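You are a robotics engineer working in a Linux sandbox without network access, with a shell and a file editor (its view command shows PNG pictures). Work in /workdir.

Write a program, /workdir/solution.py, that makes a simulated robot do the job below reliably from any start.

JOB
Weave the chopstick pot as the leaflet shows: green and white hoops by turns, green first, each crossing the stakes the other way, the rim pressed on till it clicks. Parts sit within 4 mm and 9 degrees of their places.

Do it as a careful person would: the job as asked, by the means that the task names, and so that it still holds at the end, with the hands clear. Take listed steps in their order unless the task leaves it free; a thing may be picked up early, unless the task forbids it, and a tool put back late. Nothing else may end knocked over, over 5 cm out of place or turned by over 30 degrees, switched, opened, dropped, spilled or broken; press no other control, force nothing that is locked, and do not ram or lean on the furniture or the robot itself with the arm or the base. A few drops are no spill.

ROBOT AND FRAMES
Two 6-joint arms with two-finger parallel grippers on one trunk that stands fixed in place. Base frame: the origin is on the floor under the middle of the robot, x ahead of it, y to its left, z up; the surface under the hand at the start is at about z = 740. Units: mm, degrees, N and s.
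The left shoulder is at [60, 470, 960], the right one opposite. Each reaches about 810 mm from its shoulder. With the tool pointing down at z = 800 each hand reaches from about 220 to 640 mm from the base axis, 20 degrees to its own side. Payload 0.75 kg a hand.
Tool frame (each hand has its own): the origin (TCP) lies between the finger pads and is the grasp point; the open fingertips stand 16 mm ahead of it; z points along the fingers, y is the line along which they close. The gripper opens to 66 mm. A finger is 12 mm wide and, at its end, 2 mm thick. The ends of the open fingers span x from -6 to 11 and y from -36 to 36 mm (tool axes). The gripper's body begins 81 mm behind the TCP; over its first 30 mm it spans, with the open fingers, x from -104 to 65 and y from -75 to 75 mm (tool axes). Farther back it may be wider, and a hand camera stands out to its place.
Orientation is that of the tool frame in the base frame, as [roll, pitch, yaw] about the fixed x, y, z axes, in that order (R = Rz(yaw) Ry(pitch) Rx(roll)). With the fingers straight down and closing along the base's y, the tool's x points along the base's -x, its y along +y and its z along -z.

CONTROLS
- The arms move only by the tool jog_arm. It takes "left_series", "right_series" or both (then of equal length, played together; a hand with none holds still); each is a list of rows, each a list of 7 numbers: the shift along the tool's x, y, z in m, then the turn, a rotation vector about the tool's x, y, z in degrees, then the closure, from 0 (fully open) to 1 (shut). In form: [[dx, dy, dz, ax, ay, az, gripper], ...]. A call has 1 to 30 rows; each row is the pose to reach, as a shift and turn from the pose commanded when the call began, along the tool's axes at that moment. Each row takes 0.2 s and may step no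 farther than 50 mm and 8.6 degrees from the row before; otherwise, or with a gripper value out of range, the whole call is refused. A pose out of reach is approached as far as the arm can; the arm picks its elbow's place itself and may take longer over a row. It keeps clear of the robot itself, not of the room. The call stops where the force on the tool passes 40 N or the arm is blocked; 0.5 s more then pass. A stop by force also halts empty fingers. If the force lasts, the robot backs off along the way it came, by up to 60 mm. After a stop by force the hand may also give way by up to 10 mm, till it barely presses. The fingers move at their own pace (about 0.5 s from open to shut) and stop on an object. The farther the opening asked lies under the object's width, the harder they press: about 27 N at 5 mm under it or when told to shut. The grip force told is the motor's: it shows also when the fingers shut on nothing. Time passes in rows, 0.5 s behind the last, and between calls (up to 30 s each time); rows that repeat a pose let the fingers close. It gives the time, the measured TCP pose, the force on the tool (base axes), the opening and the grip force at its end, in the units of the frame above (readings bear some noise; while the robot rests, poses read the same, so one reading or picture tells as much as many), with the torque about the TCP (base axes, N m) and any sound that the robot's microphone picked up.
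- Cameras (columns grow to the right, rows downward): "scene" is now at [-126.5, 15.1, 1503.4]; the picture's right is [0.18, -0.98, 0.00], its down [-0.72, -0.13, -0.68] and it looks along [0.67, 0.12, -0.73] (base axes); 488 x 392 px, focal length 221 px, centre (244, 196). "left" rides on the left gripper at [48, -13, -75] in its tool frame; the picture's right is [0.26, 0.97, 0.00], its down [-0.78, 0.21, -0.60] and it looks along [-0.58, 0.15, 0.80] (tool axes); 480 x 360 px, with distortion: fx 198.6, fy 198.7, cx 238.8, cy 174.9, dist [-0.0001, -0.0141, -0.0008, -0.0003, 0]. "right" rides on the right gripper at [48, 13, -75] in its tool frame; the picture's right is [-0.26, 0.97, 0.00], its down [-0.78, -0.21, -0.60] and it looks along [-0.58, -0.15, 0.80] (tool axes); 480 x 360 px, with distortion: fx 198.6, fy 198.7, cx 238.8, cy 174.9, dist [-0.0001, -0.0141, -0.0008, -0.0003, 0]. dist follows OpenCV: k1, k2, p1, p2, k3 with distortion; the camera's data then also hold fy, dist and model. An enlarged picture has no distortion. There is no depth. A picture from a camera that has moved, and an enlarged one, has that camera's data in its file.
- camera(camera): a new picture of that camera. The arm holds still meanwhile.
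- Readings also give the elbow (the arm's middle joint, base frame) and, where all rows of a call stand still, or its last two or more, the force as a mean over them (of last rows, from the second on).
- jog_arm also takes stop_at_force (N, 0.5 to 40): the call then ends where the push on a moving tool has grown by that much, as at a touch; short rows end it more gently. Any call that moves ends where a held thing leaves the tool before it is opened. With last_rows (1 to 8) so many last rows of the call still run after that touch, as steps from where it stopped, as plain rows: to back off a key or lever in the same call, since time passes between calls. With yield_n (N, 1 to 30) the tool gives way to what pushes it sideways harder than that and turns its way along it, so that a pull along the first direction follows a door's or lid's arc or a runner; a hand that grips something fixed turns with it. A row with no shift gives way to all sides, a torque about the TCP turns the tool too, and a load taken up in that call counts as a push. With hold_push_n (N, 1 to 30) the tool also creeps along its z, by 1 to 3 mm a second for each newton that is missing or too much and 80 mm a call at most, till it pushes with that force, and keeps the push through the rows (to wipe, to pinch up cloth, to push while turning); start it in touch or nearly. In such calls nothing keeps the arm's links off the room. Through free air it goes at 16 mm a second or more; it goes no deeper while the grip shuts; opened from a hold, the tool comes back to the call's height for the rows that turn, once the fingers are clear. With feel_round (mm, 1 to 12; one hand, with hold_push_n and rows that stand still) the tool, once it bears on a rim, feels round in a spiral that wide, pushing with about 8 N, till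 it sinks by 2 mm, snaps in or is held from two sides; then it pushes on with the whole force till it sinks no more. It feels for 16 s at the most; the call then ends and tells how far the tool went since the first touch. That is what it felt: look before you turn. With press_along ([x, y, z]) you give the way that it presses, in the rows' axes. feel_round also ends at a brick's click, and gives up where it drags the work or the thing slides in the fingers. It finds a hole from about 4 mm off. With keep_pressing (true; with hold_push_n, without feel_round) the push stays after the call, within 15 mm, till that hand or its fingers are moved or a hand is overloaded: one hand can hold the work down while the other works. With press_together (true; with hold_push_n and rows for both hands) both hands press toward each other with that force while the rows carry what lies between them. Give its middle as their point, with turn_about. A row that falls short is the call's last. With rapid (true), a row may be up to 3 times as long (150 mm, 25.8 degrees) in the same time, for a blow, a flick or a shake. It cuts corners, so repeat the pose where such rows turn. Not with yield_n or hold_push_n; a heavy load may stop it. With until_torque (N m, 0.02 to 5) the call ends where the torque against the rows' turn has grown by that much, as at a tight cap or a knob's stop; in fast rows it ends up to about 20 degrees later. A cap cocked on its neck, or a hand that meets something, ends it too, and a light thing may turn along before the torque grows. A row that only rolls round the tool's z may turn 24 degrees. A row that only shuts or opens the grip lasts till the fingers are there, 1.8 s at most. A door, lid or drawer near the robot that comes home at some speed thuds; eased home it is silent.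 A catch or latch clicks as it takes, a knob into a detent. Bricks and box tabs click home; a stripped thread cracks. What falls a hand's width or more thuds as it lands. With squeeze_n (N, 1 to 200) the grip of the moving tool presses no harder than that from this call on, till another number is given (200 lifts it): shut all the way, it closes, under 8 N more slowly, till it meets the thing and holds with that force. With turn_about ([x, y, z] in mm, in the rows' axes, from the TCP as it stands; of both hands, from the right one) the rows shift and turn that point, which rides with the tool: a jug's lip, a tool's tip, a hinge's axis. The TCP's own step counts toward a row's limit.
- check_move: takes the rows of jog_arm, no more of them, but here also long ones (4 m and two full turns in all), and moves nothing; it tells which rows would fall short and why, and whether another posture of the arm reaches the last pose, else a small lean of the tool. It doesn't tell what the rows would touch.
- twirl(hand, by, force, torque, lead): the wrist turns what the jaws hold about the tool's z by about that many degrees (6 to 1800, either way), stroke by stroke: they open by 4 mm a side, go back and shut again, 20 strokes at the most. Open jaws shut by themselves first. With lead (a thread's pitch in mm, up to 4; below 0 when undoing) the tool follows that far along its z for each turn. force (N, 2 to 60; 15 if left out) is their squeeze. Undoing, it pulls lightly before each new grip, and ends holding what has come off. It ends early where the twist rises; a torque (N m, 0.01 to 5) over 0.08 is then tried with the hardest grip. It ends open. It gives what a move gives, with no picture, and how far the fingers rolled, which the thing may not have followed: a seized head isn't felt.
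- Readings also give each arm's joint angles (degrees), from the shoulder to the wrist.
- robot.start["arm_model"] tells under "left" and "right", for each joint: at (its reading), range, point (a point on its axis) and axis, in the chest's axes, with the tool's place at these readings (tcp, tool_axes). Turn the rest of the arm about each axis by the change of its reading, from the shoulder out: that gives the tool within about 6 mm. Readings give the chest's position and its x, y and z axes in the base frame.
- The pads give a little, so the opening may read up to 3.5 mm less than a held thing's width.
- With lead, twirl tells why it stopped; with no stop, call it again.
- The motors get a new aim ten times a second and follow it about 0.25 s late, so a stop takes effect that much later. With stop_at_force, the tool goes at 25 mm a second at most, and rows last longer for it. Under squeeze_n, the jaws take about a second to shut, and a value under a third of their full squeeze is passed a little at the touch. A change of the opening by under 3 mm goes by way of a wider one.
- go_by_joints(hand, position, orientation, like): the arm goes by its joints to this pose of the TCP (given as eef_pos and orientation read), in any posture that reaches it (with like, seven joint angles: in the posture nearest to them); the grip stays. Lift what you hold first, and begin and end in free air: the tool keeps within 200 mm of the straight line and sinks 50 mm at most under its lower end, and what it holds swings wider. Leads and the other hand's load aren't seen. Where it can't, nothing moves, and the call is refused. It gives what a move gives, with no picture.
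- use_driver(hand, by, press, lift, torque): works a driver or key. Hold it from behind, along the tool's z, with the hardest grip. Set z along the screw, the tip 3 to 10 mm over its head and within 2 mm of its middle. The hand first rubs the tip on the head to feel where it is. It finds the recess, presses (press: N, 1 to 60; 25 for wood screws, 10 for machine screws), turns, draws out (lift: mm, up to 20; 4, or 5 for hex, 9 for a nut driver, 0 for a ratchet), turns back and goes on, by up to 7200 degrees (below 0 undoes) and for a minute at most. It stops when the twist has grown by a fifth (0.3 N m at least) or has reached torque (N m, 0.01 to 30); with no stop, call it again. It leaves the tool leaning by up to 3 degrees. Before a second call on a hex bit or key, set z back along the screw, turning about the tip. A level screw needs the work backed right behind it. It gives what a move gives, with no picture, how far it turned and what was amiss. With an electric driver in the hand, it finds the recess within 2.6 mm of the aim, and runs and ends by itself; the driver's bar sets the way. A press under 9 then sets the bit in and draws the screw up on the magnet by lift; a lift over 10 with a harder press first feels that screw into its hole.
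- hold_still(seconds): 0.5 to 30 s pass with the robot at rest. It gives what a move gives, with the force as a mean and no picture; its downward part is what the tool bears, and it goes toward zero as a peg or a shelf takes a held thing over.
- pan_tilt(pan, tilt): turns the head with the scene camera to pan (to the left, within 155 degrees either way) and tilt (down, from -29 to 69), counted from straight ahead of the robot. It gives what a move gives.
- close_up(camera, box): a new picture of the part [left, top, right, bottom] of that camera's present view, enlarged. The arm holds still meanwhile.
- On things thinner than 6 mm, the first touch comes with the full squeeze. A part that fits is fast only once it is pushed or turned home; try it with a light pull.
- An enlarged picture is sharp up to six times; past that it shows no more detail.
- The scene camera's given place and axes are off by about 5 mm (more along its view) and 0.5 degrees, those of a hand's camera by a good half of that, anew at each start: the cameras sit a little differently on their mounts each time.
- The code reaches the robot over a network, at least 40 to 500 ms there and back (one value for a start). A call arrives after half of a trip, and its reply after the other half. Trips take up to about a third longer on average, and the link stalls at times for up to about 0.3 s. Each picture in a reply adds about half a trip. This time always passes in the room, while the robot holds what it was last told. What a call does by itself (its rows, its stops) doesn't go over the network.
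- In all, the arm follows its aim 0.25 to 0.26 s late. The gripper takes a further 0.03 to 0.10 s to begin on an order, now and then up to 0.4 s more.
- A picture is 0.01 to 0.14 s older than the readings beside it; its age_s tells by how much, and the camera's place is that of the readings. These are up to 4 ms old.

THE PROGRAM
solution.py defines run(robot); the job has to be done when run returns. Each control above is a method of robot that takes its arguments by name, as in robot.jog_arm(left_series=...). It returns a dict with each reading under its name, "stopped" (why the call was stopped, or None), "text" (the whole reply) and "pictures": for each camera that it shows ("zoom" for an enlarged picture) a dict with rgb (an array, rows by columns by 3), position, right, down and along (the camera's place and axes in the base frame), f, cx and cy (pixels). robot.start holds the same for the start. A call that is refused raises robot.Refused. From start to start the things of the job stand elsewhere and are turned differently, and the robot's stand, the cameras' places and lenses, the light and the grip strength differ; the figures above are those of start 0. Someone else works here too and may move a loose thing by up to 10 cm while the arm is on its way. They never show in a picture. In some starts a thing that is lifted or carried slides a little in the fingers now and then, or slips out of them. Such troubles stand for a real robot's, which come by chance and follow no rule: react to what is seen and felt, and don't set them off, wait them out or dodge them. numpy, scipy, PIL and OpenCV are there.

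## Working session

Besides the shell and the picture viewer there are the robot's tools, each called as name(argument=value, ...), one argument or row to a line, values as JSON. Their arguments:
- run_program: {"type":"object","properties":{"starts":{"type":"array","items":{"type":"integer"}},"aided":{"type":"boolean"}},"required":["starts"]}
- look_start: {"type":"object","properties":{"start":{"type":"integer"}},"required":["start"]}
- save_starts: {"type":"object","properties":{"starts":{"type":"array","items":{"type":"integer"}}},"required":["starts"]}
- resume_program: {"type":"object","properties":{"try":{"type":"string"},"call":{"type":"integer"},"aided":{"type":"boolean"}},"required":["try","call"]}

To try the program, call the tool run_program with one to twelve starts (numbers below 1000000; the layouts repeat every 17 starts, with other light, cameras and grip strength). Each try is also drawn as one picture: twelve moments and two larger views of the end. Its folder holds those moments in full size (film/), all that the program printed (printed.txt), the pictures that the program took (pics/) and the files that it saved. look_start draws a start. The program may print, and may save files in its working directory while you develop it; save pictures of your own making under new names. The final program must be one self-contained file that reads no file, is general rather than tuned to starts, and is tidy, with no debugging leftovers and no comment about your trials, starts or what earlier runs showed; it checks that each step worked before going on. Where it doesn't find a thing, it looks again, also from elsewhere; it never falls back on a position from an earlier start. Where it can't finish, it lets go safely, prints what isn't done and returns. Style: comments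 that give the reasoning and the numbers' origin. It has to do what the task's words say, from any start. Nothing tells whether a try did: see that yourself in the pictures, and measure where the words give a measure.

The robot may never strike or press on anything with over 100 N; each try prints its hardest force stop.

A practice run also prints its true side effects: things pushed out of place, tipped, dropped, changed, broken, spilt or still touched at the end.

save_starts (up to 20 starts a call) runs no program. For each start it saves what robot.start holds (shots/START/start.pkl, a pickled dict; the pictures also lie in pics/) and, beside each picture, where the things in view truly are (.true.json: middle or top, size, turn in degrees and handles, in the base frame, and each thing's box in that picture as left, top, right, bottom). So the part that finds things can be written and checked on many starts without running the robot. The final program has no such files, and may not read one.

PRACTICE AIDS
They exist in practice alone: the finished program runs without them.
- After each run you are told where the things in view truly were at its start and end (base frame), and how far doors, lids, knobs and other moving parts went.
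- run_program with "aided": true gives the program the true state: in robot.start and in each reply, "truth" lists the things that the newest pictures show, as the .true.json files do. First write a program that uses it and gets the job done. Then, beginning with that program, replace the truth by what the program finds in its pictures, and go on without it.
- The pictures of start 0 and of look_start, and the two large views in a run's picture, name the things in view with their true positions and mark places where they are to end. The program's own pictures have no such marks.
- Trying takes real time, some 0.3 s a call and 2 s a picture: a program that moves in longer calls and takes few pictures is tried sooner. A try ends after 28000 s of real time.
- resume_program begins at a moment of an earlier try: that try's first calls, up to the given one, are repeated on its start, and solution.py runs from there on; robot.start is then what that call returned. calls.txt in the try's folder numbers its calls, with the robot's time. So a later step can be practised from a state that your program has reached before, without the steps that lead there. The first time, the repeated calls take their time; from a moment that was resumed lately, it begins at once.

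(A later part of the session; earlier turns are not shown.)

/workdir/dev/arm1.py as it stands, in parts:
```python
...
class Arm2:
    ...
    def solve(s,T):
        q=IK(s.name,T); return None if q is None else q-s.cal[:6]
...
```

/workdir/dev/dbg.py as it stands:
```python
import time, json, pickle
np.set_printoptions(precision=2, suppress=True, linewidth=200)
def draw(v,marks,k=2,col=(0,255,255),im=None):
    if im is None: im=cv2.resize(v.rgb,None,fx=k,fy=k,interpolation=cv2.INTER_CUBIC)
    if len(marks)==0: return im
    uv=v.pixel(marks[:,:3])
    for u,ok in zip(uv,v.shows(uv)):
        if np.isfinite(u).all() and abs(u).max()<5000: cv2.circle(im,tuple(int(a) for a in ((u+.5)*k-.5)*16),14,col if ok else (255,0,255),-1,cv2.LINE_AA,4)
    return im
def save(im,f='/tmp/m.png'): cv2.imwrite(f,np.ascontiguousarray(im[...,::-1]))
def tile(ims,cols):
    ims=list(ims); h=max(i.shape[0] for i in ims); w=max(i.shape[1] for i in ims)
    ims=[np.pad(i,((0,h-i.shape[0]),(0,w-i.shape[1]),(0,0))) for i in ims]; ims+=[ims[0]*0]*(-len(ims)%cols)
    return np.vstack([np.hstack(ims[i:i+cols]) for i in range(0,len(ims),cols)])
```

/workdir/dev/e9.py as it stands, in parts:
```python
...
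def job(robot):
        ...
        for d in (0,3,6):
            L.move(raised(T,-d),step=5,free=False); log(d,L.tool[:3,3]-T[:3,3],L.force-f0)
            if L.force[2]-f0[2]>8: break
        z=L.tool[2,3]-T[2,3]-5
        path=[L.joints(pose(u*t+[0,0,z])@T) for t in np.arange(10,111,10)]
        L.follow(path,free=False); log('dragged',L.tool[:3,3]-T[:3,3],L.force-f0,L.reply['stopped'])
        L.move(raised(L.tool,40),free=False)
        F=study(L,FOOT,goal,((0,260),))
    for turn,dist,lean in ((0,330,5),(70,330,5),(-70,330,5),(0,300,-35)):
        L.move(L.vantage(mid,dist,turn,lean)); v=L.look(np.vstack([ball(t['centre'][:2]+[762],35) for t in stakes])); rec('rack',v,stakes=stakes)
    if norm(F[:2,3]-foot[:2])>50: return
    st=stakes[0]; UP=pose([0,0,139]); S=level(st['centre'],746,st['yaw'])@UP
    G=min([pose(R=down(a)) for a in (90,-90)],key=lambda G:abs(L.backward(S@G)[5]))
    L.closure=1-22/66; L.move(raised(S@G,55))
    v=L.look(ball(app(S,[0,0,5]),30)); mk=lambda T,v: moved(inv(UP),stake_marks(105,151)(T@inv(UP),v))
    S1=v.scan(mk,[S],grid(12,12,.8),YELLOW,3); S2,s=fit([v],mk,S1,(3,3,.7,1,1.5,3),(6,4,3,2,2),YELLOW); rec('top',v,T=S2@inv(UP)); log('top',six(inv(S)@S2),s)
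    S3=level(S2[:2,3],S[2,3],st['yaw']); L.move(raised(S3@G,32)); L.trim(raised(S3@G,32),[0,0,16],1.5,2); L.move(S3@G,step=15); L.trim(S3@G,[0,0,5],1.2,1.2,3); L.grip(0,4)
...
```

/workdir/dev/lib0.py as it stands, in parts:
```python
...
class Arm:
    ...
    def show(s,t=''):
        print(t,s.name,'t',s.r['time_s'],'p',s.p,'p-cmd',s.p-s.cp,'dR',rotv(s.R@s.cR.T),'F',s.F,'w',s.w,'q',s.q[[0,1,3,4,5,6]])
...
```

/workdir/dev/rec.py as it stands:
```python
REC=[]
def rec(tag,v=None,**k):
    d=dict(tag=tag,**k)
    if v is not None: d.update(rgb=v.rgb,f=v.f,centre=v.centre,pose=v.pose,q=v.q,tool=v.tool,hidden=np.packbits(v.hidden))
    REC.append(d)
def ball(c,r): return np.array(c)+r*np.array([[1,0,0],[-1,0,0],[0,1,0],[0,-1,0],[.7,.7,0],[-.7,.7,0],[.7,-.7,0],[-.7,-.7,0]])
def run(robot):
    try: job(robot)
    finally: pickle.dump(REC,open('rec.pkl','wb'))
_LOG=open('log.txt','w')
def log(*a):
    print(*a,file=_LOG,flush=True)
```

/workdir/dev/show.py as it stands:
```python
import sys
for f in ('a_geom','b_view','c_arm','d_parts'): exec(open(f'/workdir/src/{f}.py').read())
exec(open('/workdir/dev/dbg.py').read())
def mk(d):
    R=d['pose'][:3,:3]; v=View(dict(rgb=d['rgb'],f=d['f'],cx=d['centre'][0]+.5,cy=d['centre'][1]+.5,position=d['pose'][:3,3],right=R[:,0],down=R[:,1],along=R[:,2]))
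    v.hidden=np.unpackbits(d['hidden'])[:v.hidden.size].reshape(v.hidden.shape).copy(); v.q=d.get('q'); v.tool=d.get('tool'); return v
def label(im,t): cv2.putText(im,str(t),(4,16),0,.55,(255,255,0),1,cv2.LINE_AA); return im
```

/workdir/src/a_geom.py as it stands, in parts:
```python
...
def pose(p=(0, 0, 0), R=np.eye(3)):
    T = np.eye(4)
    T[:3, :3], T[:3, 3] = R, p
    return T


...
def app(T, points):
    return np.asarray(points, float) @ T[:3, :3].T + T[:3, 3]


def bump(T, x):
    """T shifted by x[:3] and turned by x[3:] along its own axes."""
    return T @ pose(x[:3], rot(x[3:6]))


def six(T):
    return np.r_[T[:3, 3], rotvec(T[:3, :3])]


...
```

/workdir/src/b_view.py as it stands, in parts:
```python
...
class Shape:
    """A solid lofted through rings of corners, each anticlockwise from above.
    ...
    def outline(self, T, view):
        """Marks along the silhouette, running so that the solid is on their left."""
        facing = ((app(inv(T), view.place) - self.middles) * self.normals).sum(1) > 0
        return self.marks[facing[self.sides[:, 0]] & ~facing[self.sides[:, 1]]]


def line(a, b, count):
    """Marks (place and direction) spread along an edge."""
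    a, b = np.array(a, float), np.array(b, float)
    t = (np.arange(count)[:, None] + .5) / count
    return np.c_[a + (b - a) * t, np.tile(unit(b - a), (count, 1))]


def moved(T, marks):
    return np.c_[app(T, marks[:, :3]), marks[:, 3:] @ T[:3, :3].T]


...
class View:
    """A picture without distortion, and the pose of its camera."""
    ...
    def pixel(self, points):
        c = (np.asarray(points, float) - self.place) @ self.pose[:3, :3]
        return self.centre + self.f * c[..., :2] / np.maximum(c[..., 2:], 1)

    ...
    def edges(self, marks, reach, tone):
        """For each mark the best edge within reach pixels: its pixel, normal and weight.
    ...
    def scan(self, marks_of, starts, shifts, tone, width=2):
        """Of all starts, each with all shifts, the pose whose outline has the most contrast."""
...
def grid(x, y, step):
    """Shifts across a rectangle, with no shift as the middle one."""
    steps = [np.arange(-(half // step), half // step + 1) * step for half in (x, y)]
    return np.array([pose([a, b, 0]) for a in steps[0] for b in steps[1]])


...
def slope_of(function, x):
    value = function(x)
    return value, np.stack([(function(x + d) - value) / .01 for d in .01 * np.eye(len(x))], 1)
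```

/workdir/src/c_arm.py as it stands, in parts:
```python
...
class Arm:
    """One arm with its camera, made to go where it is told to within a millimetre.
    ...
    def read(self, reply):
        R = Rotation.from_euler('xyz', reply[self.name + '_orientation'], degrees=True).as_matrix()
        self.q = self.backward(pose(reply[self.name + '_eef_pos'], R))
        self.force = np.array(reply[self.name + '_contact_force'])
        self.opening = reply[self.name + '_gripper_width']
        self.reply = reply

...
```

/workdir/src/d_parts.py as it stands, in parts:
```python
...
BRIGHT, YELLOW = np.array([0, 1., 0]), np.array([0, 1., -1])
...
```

```bash
cd /workdir; cut -c1-200 runs/013_start5/log.txt runs/013_start8/log.txt; sed -i 's/((0,330,5),(70,330,5),(-70,330,5),(0,300,-35))/((0,330,5),)/' dev/e9.py; cat src/a_geom.py src/b_view.py src/c_arm.py src/d_parts.py dev/dbg.py dev/rec.py dev/e9.py > solution.py
cat > /tmp/a.py <<'EOF'
exec(open('/workdir/dev/show.py').read())
ims=[]
for s in (5,8):
  for d in pickle.load(open(f'runs/013_start{s}/rec.pkl','rb')):
    if d['tag']=='rack': ims.append(mk(d).rgb)
save(tile(ims,4))
EOF
python3 /tmp/a.py
```

```text
cal foot [578.54 120.58 767.56   0.19   1.97  21.39] 0.75 [ -0.46   0.19   0.31   1.09  -2.01   0.5    0.04  -0.55  -0.14  -0.04   0.     0.01 588.93 116.78  20.47]
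cal foot [586.99 114.63 765.33  -0.33  -0.36  20.54] 0.74 [ -0.43   0.07   0.34   1.23  -1.7    1.01   0.6   -2.6   -1.58  -0.19  -0.22  -0.17 585.71 118.66  20.  ]
cal foot [585.49 119.37 765.25  -0.42  -0.23  20.02] 0.74 [ -0.45  -0.05   0.46   1.34  -1.51   0.3   -0.22  -3.42  -2.14  -0.3   -0.12  -0.08 584.5  120.35  20.69]
cal foot [584.43 120.95 765.55  -0.14  -0.19  20.73] 0.81 [ -0.57   0.18  -0.05   1.55  -1.19  -0.73  -0.52  -3.55  -1.92  -0.24  -0.11  -0.07 584.98 120.03  21.58]
lean -10
above [1.08 1.45 9.94] [-9.9  5.8  2. ]
0 [0.24 0.73 0.64] [ 7.5 -3.4  3.7]
3 [ 1.61 -1.2   0.57] [-5.   3.4  4.8]
6 [ 2.09 -1.51  0.28] [ 3.  -2.4  8.6]
dragged [-21.97 104.31   0.56] [ 27.2 -15.8  -2.6] None
cal foot [562.73 219.73 766.18  -0.15   0.5   18.25] 0.69 [ -0.45   0.16  -0.08   1.85  -1.33  -1.66  -0.72  -3.87  -1.83  -0.23  -0.08  -0.07 565.41 222.1   19.32]
cal foot [416.06 176.12 763.88   2.19  -2.03  21.82] 0.72 [  0.54  -0.36   0.22  -2.86  -0.23   0.53   0.19  -0.25  -0.07  -0.01  -0.03  -0.02 406.22 162.49  22.08]
cal foot [408.71 158.39 764.82  -0.16  -1.61  22.01] 0.78 [  0.56  -0.37   0.43  -2.46   0.76   6.14  -0.66  -1.6   -1.05  -0.87  -0.25  -0.1  401.72 166.01  16.42]
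cal foot [401.18 164.81 765.85   0.47  -0.82  16.26] 0.79 [  0.54  -0.75   0.74  -2.6    0.78   8.79  -1.35  -0.15   1.41  -0.54  -0.07   0.08 399.92 165.42  13.67]
cal foot [399.11 165.71 765.97  -0.05  -0.45  13.61] 0.84 [  0.57  -0.46  -0.01  -2.59   1.31   9.43  -1.    -0.45   2.9   -0.47  -0.1    0.07 400.84 165.03  13.04]
```

View /tmp/m.png

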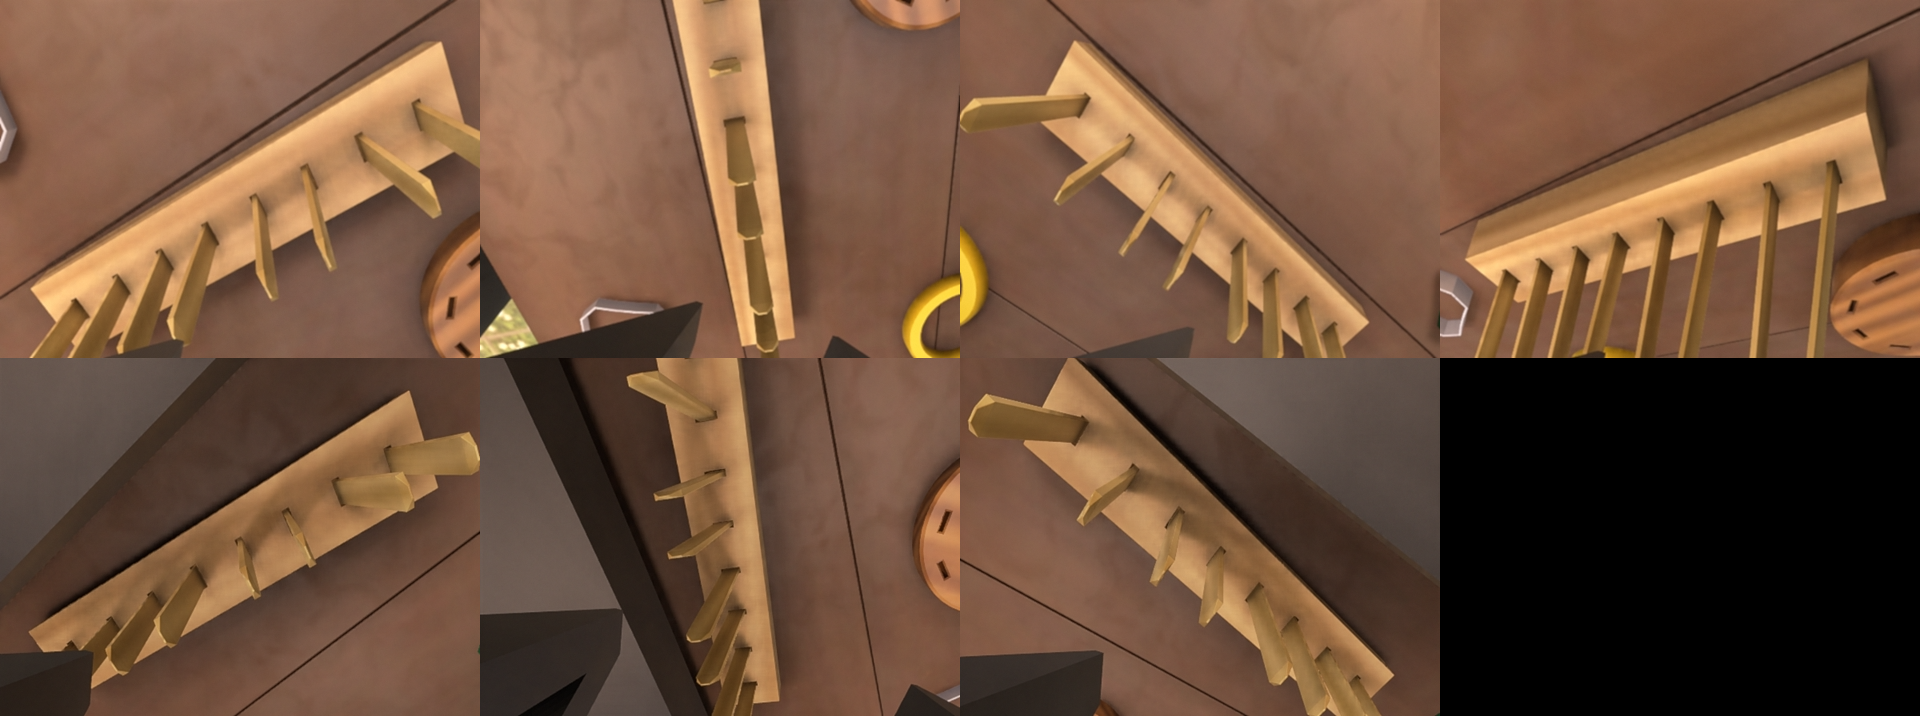

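run_program(
  starts=[8],
  aided=true,
)

```text
start 8: the program ran to its end; ended at 162 s after 63 calls; force stops 1, the hardest at 40 N; side effects: pot stake is still touched; pot rim is still touched; picture: runs/014_start8/film.png
truly, at the start (base frame, mm): wooden pot foot middle [404.0, 167.0, 753.0], turned 152.0 degrees; bamboo stake middle [250.0, 304.0, 821.0], turned -99.0 degrees; bamboo stake middle [246.0, 280.0, 821.0], turned -99.0 degrees; bamboo stake middle [241.0, 249.0, 821.0], turned -99.0 degrees; bamboo stake middle [237.0, 225.0, 821.0], turned -99.0 degrees; bamboo stake middle [232.0, 194.0, 821.0], turned -99.0 degrees; bamboo stake middle [228.0, 170.0, 821.0], turned -99.0 degrees; bamboo stake middle [223.0, 142.0, 821.0], turned -99.0 degrees; bamboo stake middle [218.0, 111.0, 821.0], turned -99.0 degrees; strap hoop middle [250.0, 431.0, 747.0], turned -109.0 degrees; strap hoop middle [259.0, 0.0, 747.0], turned -90.0 degrees; strap hoop middle [250.0, 642.0, 747.0], turned -157.0 degrees; strap hoop middle [246.0, -212.0, 747.0], turned -113.0 degrees; strap hoop middle [400.0, 341.0, 747.0], turned 136.0 degrees; strap hoop middle [380.0, 18.0, 747.0], turned 149.0 degrees; strap hoop middle [412.0, 532.0, 747.0], turned -43.0 degrees
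truly, at the end (base frame, mm): wooden pot foot middle [404.0, 167.0, 753.0], turned 152.0 degrees; bamboo stake middle [409.0, 97.0, 860.0], turned -135.0 degrees; bamboo stake middle [246.0, 273.0, 821.0], turned -99.0 degrees; bamboo stake middle [241.0, 246.0, 821.0], turned -99.0 degrees; bamboo stake middle [237.0, 219.0, 821.0], turned -99.0 degrees; bamboo stake middle [232.0, 191.0, 821.0], turned -99.0 degrees; bamboo stake middle [227.0, 163.0, 821.0], turned -99.0 degrees; bamboo stake middle [223.0, 136.0, 821.0], turned -100.0 degrees; bamboo stake middle [218.0, 108.0, 821.0], turned -99.0 degrees; strap hoop middle [250.0, 431.0, 747.0], turned -109.0 degrees; strap hoop middle [259.0, 0.0, 747.0], turned -90.0 degrees; strap hoop middle [250.0, 642.0, 747.0], turned -157.0 degrees; strap hoop middle [246.0, -212.0, 747.0], turned -113.0 degrees; strap hoop middle [400.0, 341.0, 747.0], turned 136.0 degrees; strap hoop middle [380.0, 18.0, 747.0], turned 149.0 degrees; strap hoop middle [412.0, 532.0, 747.0], turned -43.0 degrees
```

```bash
cd /workdir; cut -c1-200 runs/014_start8/log.txt; grep -n -i "stop" runs/014_start8/calls.txt | cut -c1-200; head -c 600 runs/014_start8/calls.txt
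cat > /tmp/a.py <<'EOF'
exec(open('/workdir/dev/show.py').read())
ims=[]
R=pickle.load(open(f'runs/014_start8/rec.pkl','rb'))
for d in R[5:]:
    v=mk(d); ims.append(label(v.rgb.copy(),d['tag']))
save(tile(ims,4))
EOF
python3 /tmp/a.py
```

```text
cal foot [416.07 176.07 764.04   2.29  -2.02  21.76] 0.71 [  0.58  -0.36   0.26  -2.92  -0.34   0.57   0.21  -0.28  -0.07  -0.01  -0.03  -0.02 406.55 162.    22.01]
cal foot [409.02 158.06 764.68  -0.19  -1.57  21.99] 0.8 [  0.6   -0.49   0.63  -2.52   0.59   6.12  -0.54  -1.5   -0.94  -0.84  -0.26  -0.11 401.78 165.8   16.43]
cal foot [401.22 164.62 765.73   0.36  -0.78  16.34] 0.79 [  0.55  -0.84   0.88  -2.63   0.67   8.71  -1.21  -0.24   1.43  -0.56  -0.09   0.07 399.89 165.23  13.73]
cal foot [399.11 165.67 765.82  -0.06  -0.48  13.73] 0.85 [  0.59  -0.56   0.16  -2.62   1.18   9.36  -0.89  -0.48   2.87  -0.48  -0.12   0.05 400.82 165.03  13.13]
top [ 2.95 -4.02  0.15 -0.08  1.48 -5.5 ] 1.0
cal white hoop [ 251.02 -203.65  759.88   -0.1    -0.31  -24.4 ] 0.95 [  -0.28   -0.02    1.09    0.3    -1.     -0.27   -0.18   -0.52    0.07   -0.02    0.01    0.01  248.95 -205.48  -24.49]
cal white hoop [ 243.99 -203.66  753.44    2.41   -0.77  -24.5 ] 0.92 [  -1.19   -0.2     1.48    1.1     0.19   -3.25    6.04   -4.34   -2.42   -1.4    -0.52   -0.61  240.6  -210.52  -22.44]
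cal white hoop [ 239.93 -213.54  753.43    1.44   -0.92  -22.64] 0.92 [  -1.85   -0.45    1.38    0.58    1.23   -5.89    1.65   -5.15   -0.11   -1.54   -0.02   -0.17  243.31 -220.12  -20.44]
cal white hoop [ 242.13 -221.63  754.23    1.17   -0.43  -20.47] 1.0 [  -1.58   -0.23    0.48    0.64    2.11   -5.26    2.09   -6.06    2.74   -1.36   -0.07   -0.22  242.25 -218.56  -20.81]
rim [507.47 -30.67 753.18   0.57  -3.24  -0.05] 0.9615384615384616
cal rim [502.68 -37.81 749.6    0.95  -3.44  -0.05] 0.9 [ -1.29  -3.74   5.15   1.24   2.88  -0.08   2.61  -8.93   5.56  -1.17  -0.13  -0.2  481.48 -46.76  -4.99]
cal rim [483.63 -44.26 753.37   2.89  -1.01  -4.95] 0.67 [ -1.13  -4.38   5.28   0.94   4.32  -1.62   2.74 -11.03  10.08  -1.06  -0.16  -0.22 479.26 -48.97  -3.21]
rim held -5 11.8
1 1.3 s jog_arm
2 3.1 s jog_arm
3 7.4 s jog_arm
4 10.6 s jog_arm
5 10.8 s close_up
6 15.8 s jog_arm
7 16.0 s close_up
8 23.5 s jog_arm
9 25.1 s jog_arm
10 25.3 s close_up
11 30.2 s jog_arm
12 30.4 s close_up
13 34.1 s jog_arm
14 34.3 s close_up
15 37.6 s jog_arm
16 37.8 s close_up
17 39.5 s jog_arm
18 41.2 s jog_arm
19 42.7 s jog_arm
20 44.6 s jog_arm
21 47.2 s jog_arm
22 52.5 s jog_arm
23 57.3 s jog_arm
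24 57.5 s close_up
25 61.8 s jog_arm
26 66.4 s jog_arm
27 70.6 s jog_arm
28 70.8 s close_up
29 75.1 s jog_arm
30 81.5 s jog_arm
31 84.7 s jog_arm
32 84.9 s close_up
33 89.9 s jog_arm
34 90.1 s
```

View /tmp/m.png

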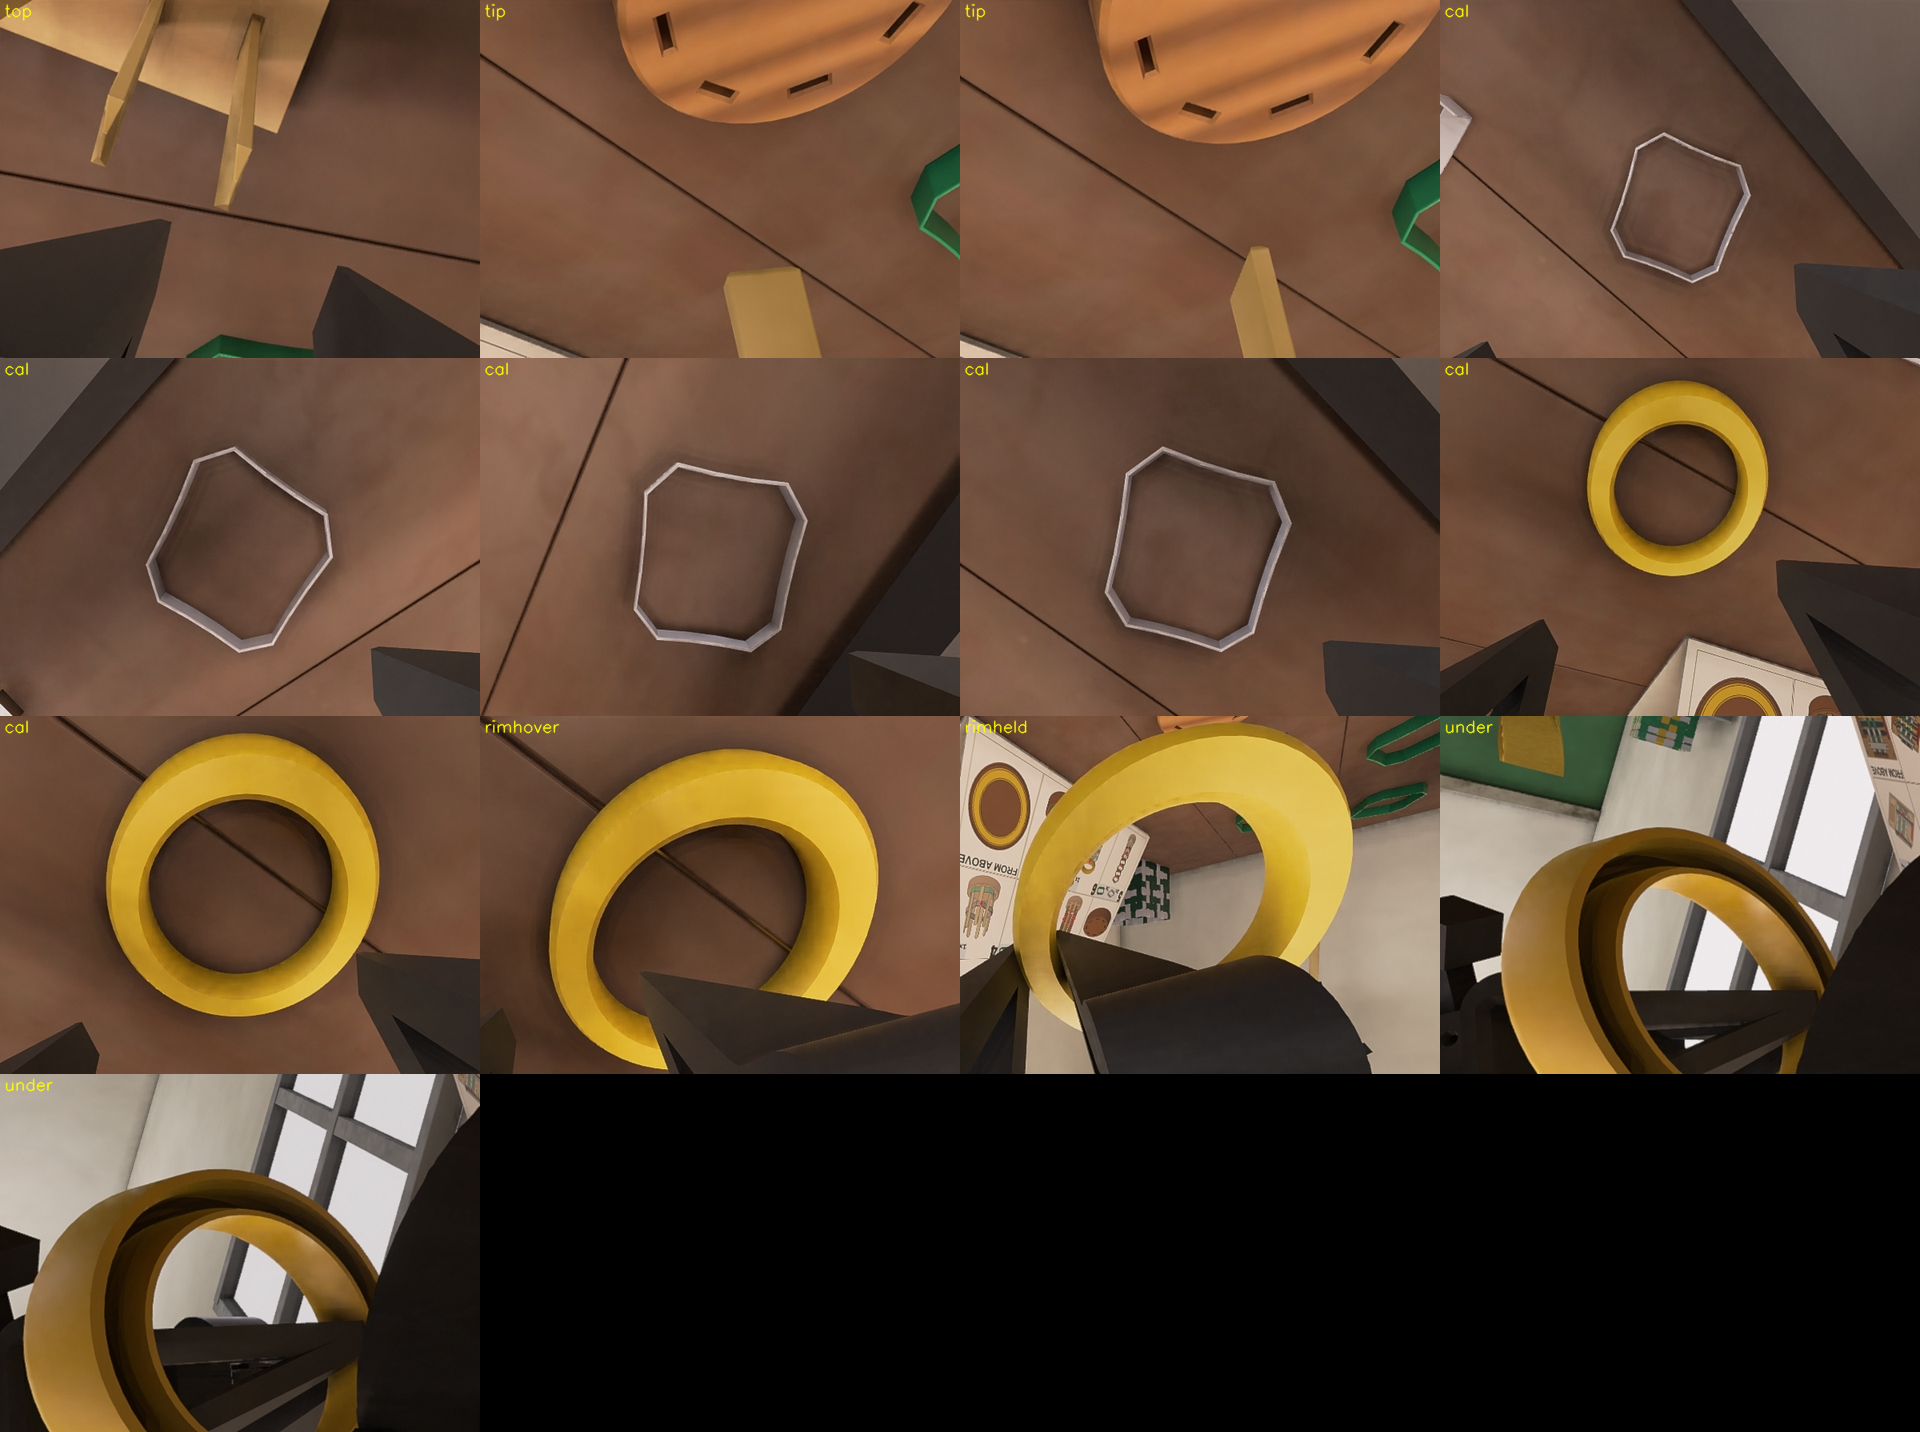

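```bash
cd /workdir; cat > /tmp/a.py <<'EOF'
exec(open('/workdir/dev/show.py').read())
ims=[]
def wedge(o,p=(6,2,.2,.35,.35)):
    w,t,a,b,c=p; L=30
    r0=np.array([[w,o,16],[w,o+t,16],[-w,o+t,16],[-w,o,16]]); r1=np.array([[w+a*L,o,16-L],[w+a*L,o+t+c*L,16-L],[-w-b*L,o+t+c*L,16-L],[-w-b*L,o,16-L]])
    return [Shape([r1,r0],spacing=1.5),Shape([(r1*[1,-1,1])[::-1],(r0*[1,-1,1])[::-1]],spacing=1.5)]
for s,i in ((15,0),(15,4),(11,2),(4,4),(5,1),(9,4)):
    d=pickle.load(open(f'runs/012_start{s}/rec.pkl','rb'))[i]; v=mk(d); v.hidden[:]=0
    m=np.vstack([moved(v.tool,S.outline(v.tool,v)) for S in wedge(33)])
    v.rgb=np.uint8(255*(v.rgb/255.)**.5)
    ims.append(draw(v,m)[330:])
save(tile(ims,2))
EOF
python3 /tmp/a.py
```

```text
(no output)
```

View /tmp/m.png

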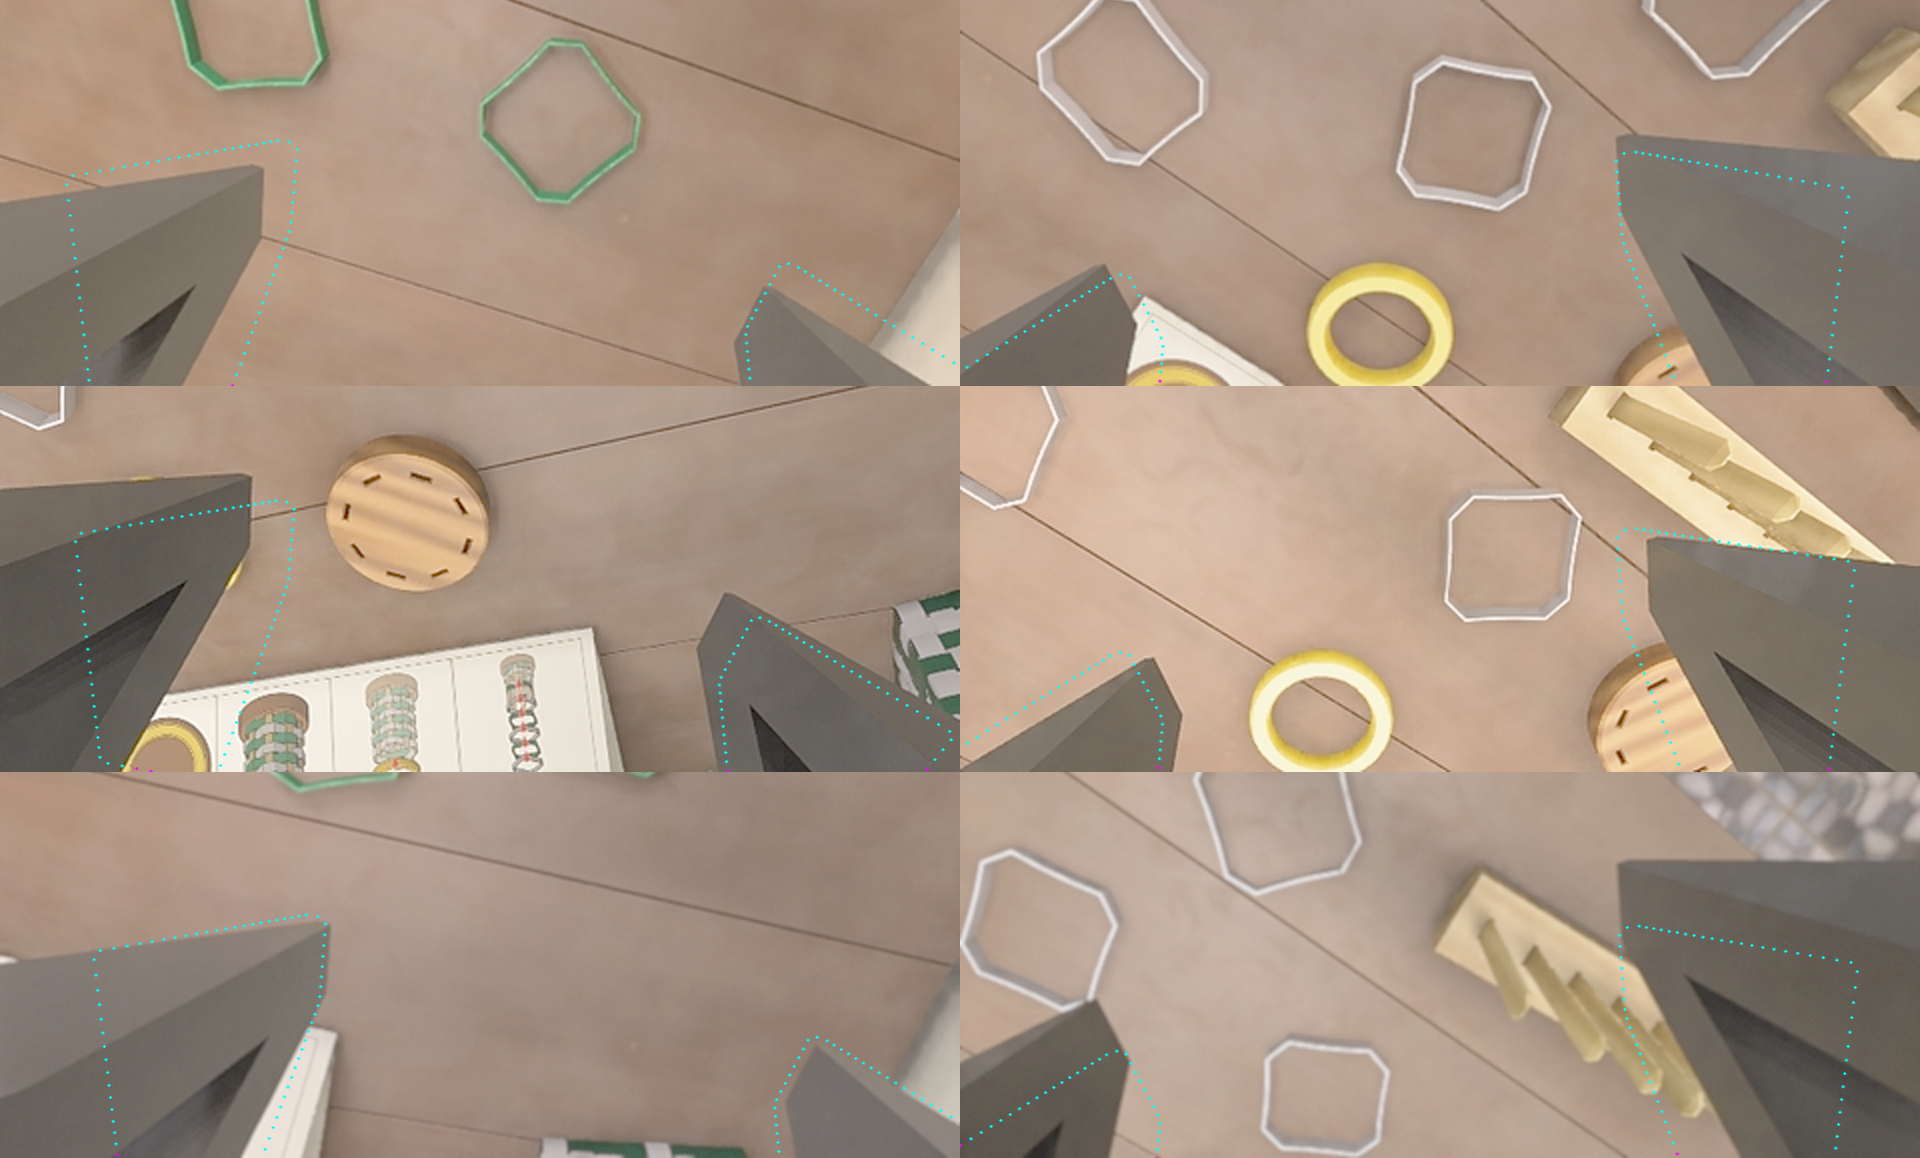

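```bash
cd /workdir; cat > /tmp/a.py <<'EOF'
exec(open('/workdir/dev/show.py').read())
from scipy.optimize import least_squares
def wedge(o,p):
    w,t,a,b,c,e=p; L=28; o=o+e
    r0=np.array([[w,o,16],[w,o+t,16],[-w,o+t,16],[-w,o,16]]); r1=np.array([[w+a*L,o,16-L],[w+a*L,o+t+c*L,16-L],[-w-b*L,o+t+c*L,16-L],[-w-b*L,o,16-L]])
    return r0,r1
def fmarks(o,p,side):
    r0,r1=wedge(o,p); out=[]
    for sg in (1,-1):
        a,b=r0*[1,sg,1],r1*[1,sg,1]
        for P,Q,n in ((b[1],a[1],14),(a[0],a[3],10),(a[3],b[3],14)):
            out.append(line(P,Q,n) if sg<0 else line(Q,P,n))
    m=np.vstack(out); m[:,3:]*=-1; return m
class Rb: pass
data=[]
for s in range(17):
    st=pickle.load(open(f'shots/{s}/start.pkl','rb')); rb=Rb(); rb.start=st
    for n in ('left','right'):
        A=Arm(rb,n); pic=dict(st['pictures'][n]); v=View(pic); v.centre=v.centre+0; v.pose=A.mount
        data.append([(s,n),[(v,A.opening/2)],A.mount])
def add(s,n,d,o):
    v=mk(d); v.hidden[:]=0; e=[e for e in data if e[0]==(s,n)][0]; v.pose=e[2]; e[1].append((v,o))
zoom=[]
for s in (15,11,4,5,9,13):
    for d in pickle.load(open(f'runs/012_start{s}/rec.pkl','rb')): add(s,d['arm'],d,32.95)
R=pickle.load(open(f'runs/014_start8/rec.pkl','rb'))
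add(8,'left',R[0],32.95); add(8,'left',[d for d in R if d['tag']=='top'][0],11)
R=pickle.load(open(f'runs/011_start3/rec.pkl','rb'))
add(3,'left',R[0],32.95)
for d in R:
    if d['tag']=='rack': add(3,'left',d,11)
for e in data:
    if len(e[1])>1: e[1]=e[1][1:]
p=np.array([6,2,.2,.35,.35,0.]); X=[]
for key,vs,M in data:
    v,o=vs[0]; T=v.scan(lambda T,v:fmarks(o,p,0),[pose([0,0,z]) for z in (-6,-3,0,3,6)],grid(9,9,.75),-BRIGHT,2); X.append(six(T))
X=np.array(X)
for reach in (5,3,2,2):
    obs=[[v.edges(moved(bump(np.eye(4),x),fmarks(o,p,0)),reach,-BRIGHT) for v,o in vs] for (key,vs,M),x in zip(data,X)]
    def res(p,i,x):
        key,vs,M=data[i]; T=bump(np.eye(4),x); r=[]
        for (v,o),(uv,n,w) in zip(vs,obs[i]):
            g=((v.pixel(app(T,fmarks(o,p,0)[:,:3]))-uv)*n).sum(1); r.append(np.sqrt(w)*g/(1+(g/1.5)**2)**.25)
        return np.r_[np.concatenate(r),x[:3]/3,x[3:]/.3]
    for it in range(2):
        Hs=np.zeros((6,6)); gs=np.zeros(6); keep=[]
        for i in range(len(data)):
            r,J=slope_of(lambda z:res(z[:6],i,z[6:]),np.r_[p,X[i]]); A,B=J[:,:6],J[:,6:]; Bi=np.linalg.pinv(B); Ap=A-B@(Bi@A); Hs+=Ap.T@Ap; gs+=Ap.T@(r-B@(Bi@r)); keep.append((r,A,Bi))
        dp=-np.linalg.solve(Hs,gs); p=p+dp
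        for i,(r,A,Bi) in enumerate(keep): X[i]-=Bi@(r+A@dp)
    print(reach,p.round(3),X.mean(0),X.std(0))
for i,(key,vs,M) in enumerate(data):
    if len(vs)>1: print(key,X[i],np.std(res(p,i,X[i])).round(2))
print(X[::2].mean(0),X[1::2].mean(0))
ims=[]
for i in (6,16,19,30):
    v,o=data[i][1][-1]; ims.append(draw(v,moved(bump(np.eye(4),X[i]),fmarks(o,p,0)))[330:])
save(tile(ims,2))
EOF
python3 /tmp/a.py
```

```text
5 [4.66 1.39 0.21 0.24 0.4  0.43] [3.59 0.24 0.04 0.05 0.04 0.  ] [2.53 2.   3.11 0.22 0.1  0.23]
3 [5.07 0.72 0.23 0.17 0.35 0.42] [ 3.22  0.23  0.32  0.01  0.08 -0.02] [2.47 2.08 3.09 0.43 0.17 0.15]
2 [5.14 0.61 0.24 0.15 0.32 0.52] [ 2.99  0.21  0.65 -0.03  0.11 -0.05] [2.44 2.11 3.06 0.6  0.21 0.17]
2 [5.23 0.31 0.25 0.15 0.32 0.73] [ 2.71  0.21  1.24 -0.06  0.14 -0.06] [2.45 2.07 3.08 0.64 0.22 0.19]
(3, 'left') [ 1.27 -1.58  5.53 -0.91 -0.43 -0.16] 0.49
(4, 'left') [ 5.13  3.34  5.83 -1.41  0.76 -0.28] 0.45
(4, 'right') [-1.44  3.4   1.35  0.47 -0.    0.14] 0.27
(5, 'left') [-1.88 -0.16  5.28 -0.89 -0.15 -0.41] 0.46
(5, 'right') [-0.28  1.09  7.46  0.77 -0.01  0.13] 0.39
(8, 'left') [ 3.99 -0.28  3.93 -0.94  0.12 -0.21] 0.45
(9, 'left') [ 1.04 -0.56  5.76 -1.12  0.38 -0.2 ] 0.37
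(9, 'right') [8.21 0.44 1.35 0.95 0.7  0.03] 0.51
(11, 'left') [ 2.39 -5.6   2.25 -0.33  0.46 -0.25] 0.28
(11, 'right') [ 3.14  0.95  1.98  0.86  0.2  -0.08] 0.4
(13, 'left') [ 3.35 -2.68 -3.06 -0.78  0.34 -0.03] 0.3
(13, 'right') [3.03 3.68 0.57 0.48 0.33 0.07] 0.33
(15, 'left') [-1.88 -2.94 -2.21 -0.74 -0.19 -0.27] 0.33
(15, 'right') [ 3.82 -0.44 -1.32  0.84  0.21  0.06] 0.4
[ 2.01 -0.59  1.85 -0.63  0.12 -0.05] [ 3.4   1.    0.63  0.52  0.17 -0.07]
```

```bash
cd /workdir; python3 - <<'EOF'
s=open('/tmp/a.py').read()
s=s.replace("""    w,t,a,b,c,e=p; L=28; o=o+e
    r0=np.array([[w,o,16],[w,o+t,16],[-w,o+t,16],[-w,o,16]]); r1=np.array([[w+a*L,o,16-L],[w+a*L,o+t+c*L,16-L],[-w-b*L,o+t+c*L,16-L],[-w-b*L,o,16-L]])""",
"""    w,t,a,b,c,e,u,d,z,dz=p; L=28; o=o+e
    r0=np.array([[w,o,z+dz],[w,o+t,z+dz],[-u,o+t,z-dz],[-u,o,z-dz]]); r1=np.array([[w+a*L,o,16-L],[w+a*L,o+t+c*L,16-L],[-u-b*L,o+t+c*L,16-L],[-u-b*L,o+d*L,16-L]])""")
s=s.replace("p=np.array([6,2,.2,.35,.35,0.])","p=np.array([7,1.5,.23,.17,.35,0.,3,0,16,0])")
s=s.replace("Hs=np.zeros((6,6)); gs=np.zeros(6)","Hs=np.diag([0,0,0,0,0,0,0,0,0,1.]); gs=Hs@p").replace("res(z[:6],i,z[6:])","res(z[:10],i,z[10:])").replace("J[:,:6],J[:,6:]","J[:,:10],J[:,10:]").replace("in (5,3,2,2)","in (5,3,3,2,2,2)")
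open('/tmp/a.py','w').write(s)
EOF
python3 /tmp/a.py; cp /tmp/a.py dev/fingers.py
```

```text
5 [ 8.69  2.36  0.23  0.31  0.38 -0.37  0.8   0.07 16.6   0.  ] [ 0.13  0.24 -2.53  0.01  0.04 -0.02] [2.4  2.09 2.96 0.13 0.1  0.15]
3 [ 8.73  2.15  0.23  0.36  0.43 -0.36  0.84  0.1  17.93  0.01] [ 0.15  0.23 -3.85  0.    0.06 -0.02] [2.38 2.08 2.91 0.11 0.09 0.16]
3 [ 8.66  2.18  0.23  0.38  0.44 -0.33  0.91  0.1  18.17  0.01] [ 0.18  0.24 -4.02  0.    0.07 -0.01] [2.39 2.07 2.9  0.12 0.09 0.16]
2 [ 8.59  2.21  0.23  0.37  0.43 -0.26  1.    0.1  17.93 -0.01] [ 0.17  0.24 -3.59  0.    0.06 -0.01] [2.39 2.07 2.89 0.12 0.09 0.16]
2 [ 8.54  2.24  0.23  0.37  0.43 -0.24  1.04  0.1  18.   -0.01] [ 0.18  0.24 -3.61  0.    0.06 -0.01] [2.39 2.07 2.89 0.12 0.09 0.16]
2 [ 8.54  2.25  0.23  0.37  0.43 -0.23  1.04  0.1  18.04 -0.01] [ 0.18  0.24 -3.64  0.    0.06 -0.01] [2.39 2.07 2.89 0.12 0.09 0.16]
(3, 'left') [-1.2  -1.62  0.09 -0.17 -0.05 -0.12] 0.4
(4, 'left') [2.7  3.57 0.76 0.05 0.26 0.15] 0.21
(4, 'right') [-4.06  3.36 -3.42 -0.07  0.02  0.04] 0.22
(5, 'left') [-2.9   0.6  -3.78 -0.27  0.07  0.27] 0.24
(5, 'right') [-2.8   1.02  2.5  -0.04 -0.1  -0.04] 0.23
(8, 'left') [ 1.33 -0.1  -0.79  0.13 -0.    0.17] 0.4
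(9, 'left') [-1.49 -0.4   0.81 -0.09  0.22  0.14] 0.2
(9, 'right') [ 5.7   0.31 -3.4   0.01  0.22 -0.19] 0.33
(11, 'left') [-0.2  -5.49 -2.51  0.32  0.2  -0.07] 0.22
(11, 'right') [ 0.57  0.89 -2.81  0.04  0.05 -0.26] 0.26
(13, 'left') [ 0.71 -2.61 -7.69 -0.03  0.17  0.16] 0.23
(13, 'right') [ 0.44  3.63 -4.21 -0.11  0.15 -0.05] 0.22
(15, 'left') [-4.56 -2.91 -6.89 -0.07 -0.07 -0.12] 0.27
(15, 'right') [ 1.24 -0.49 -6.05  0.01  0.02 -0.12] 0.26
[-0.47 -0.54 -3.19 -0.01  0.06  0.05] [ 0.82  1.02 -4.1   0.01  0.06 -0.08]
```

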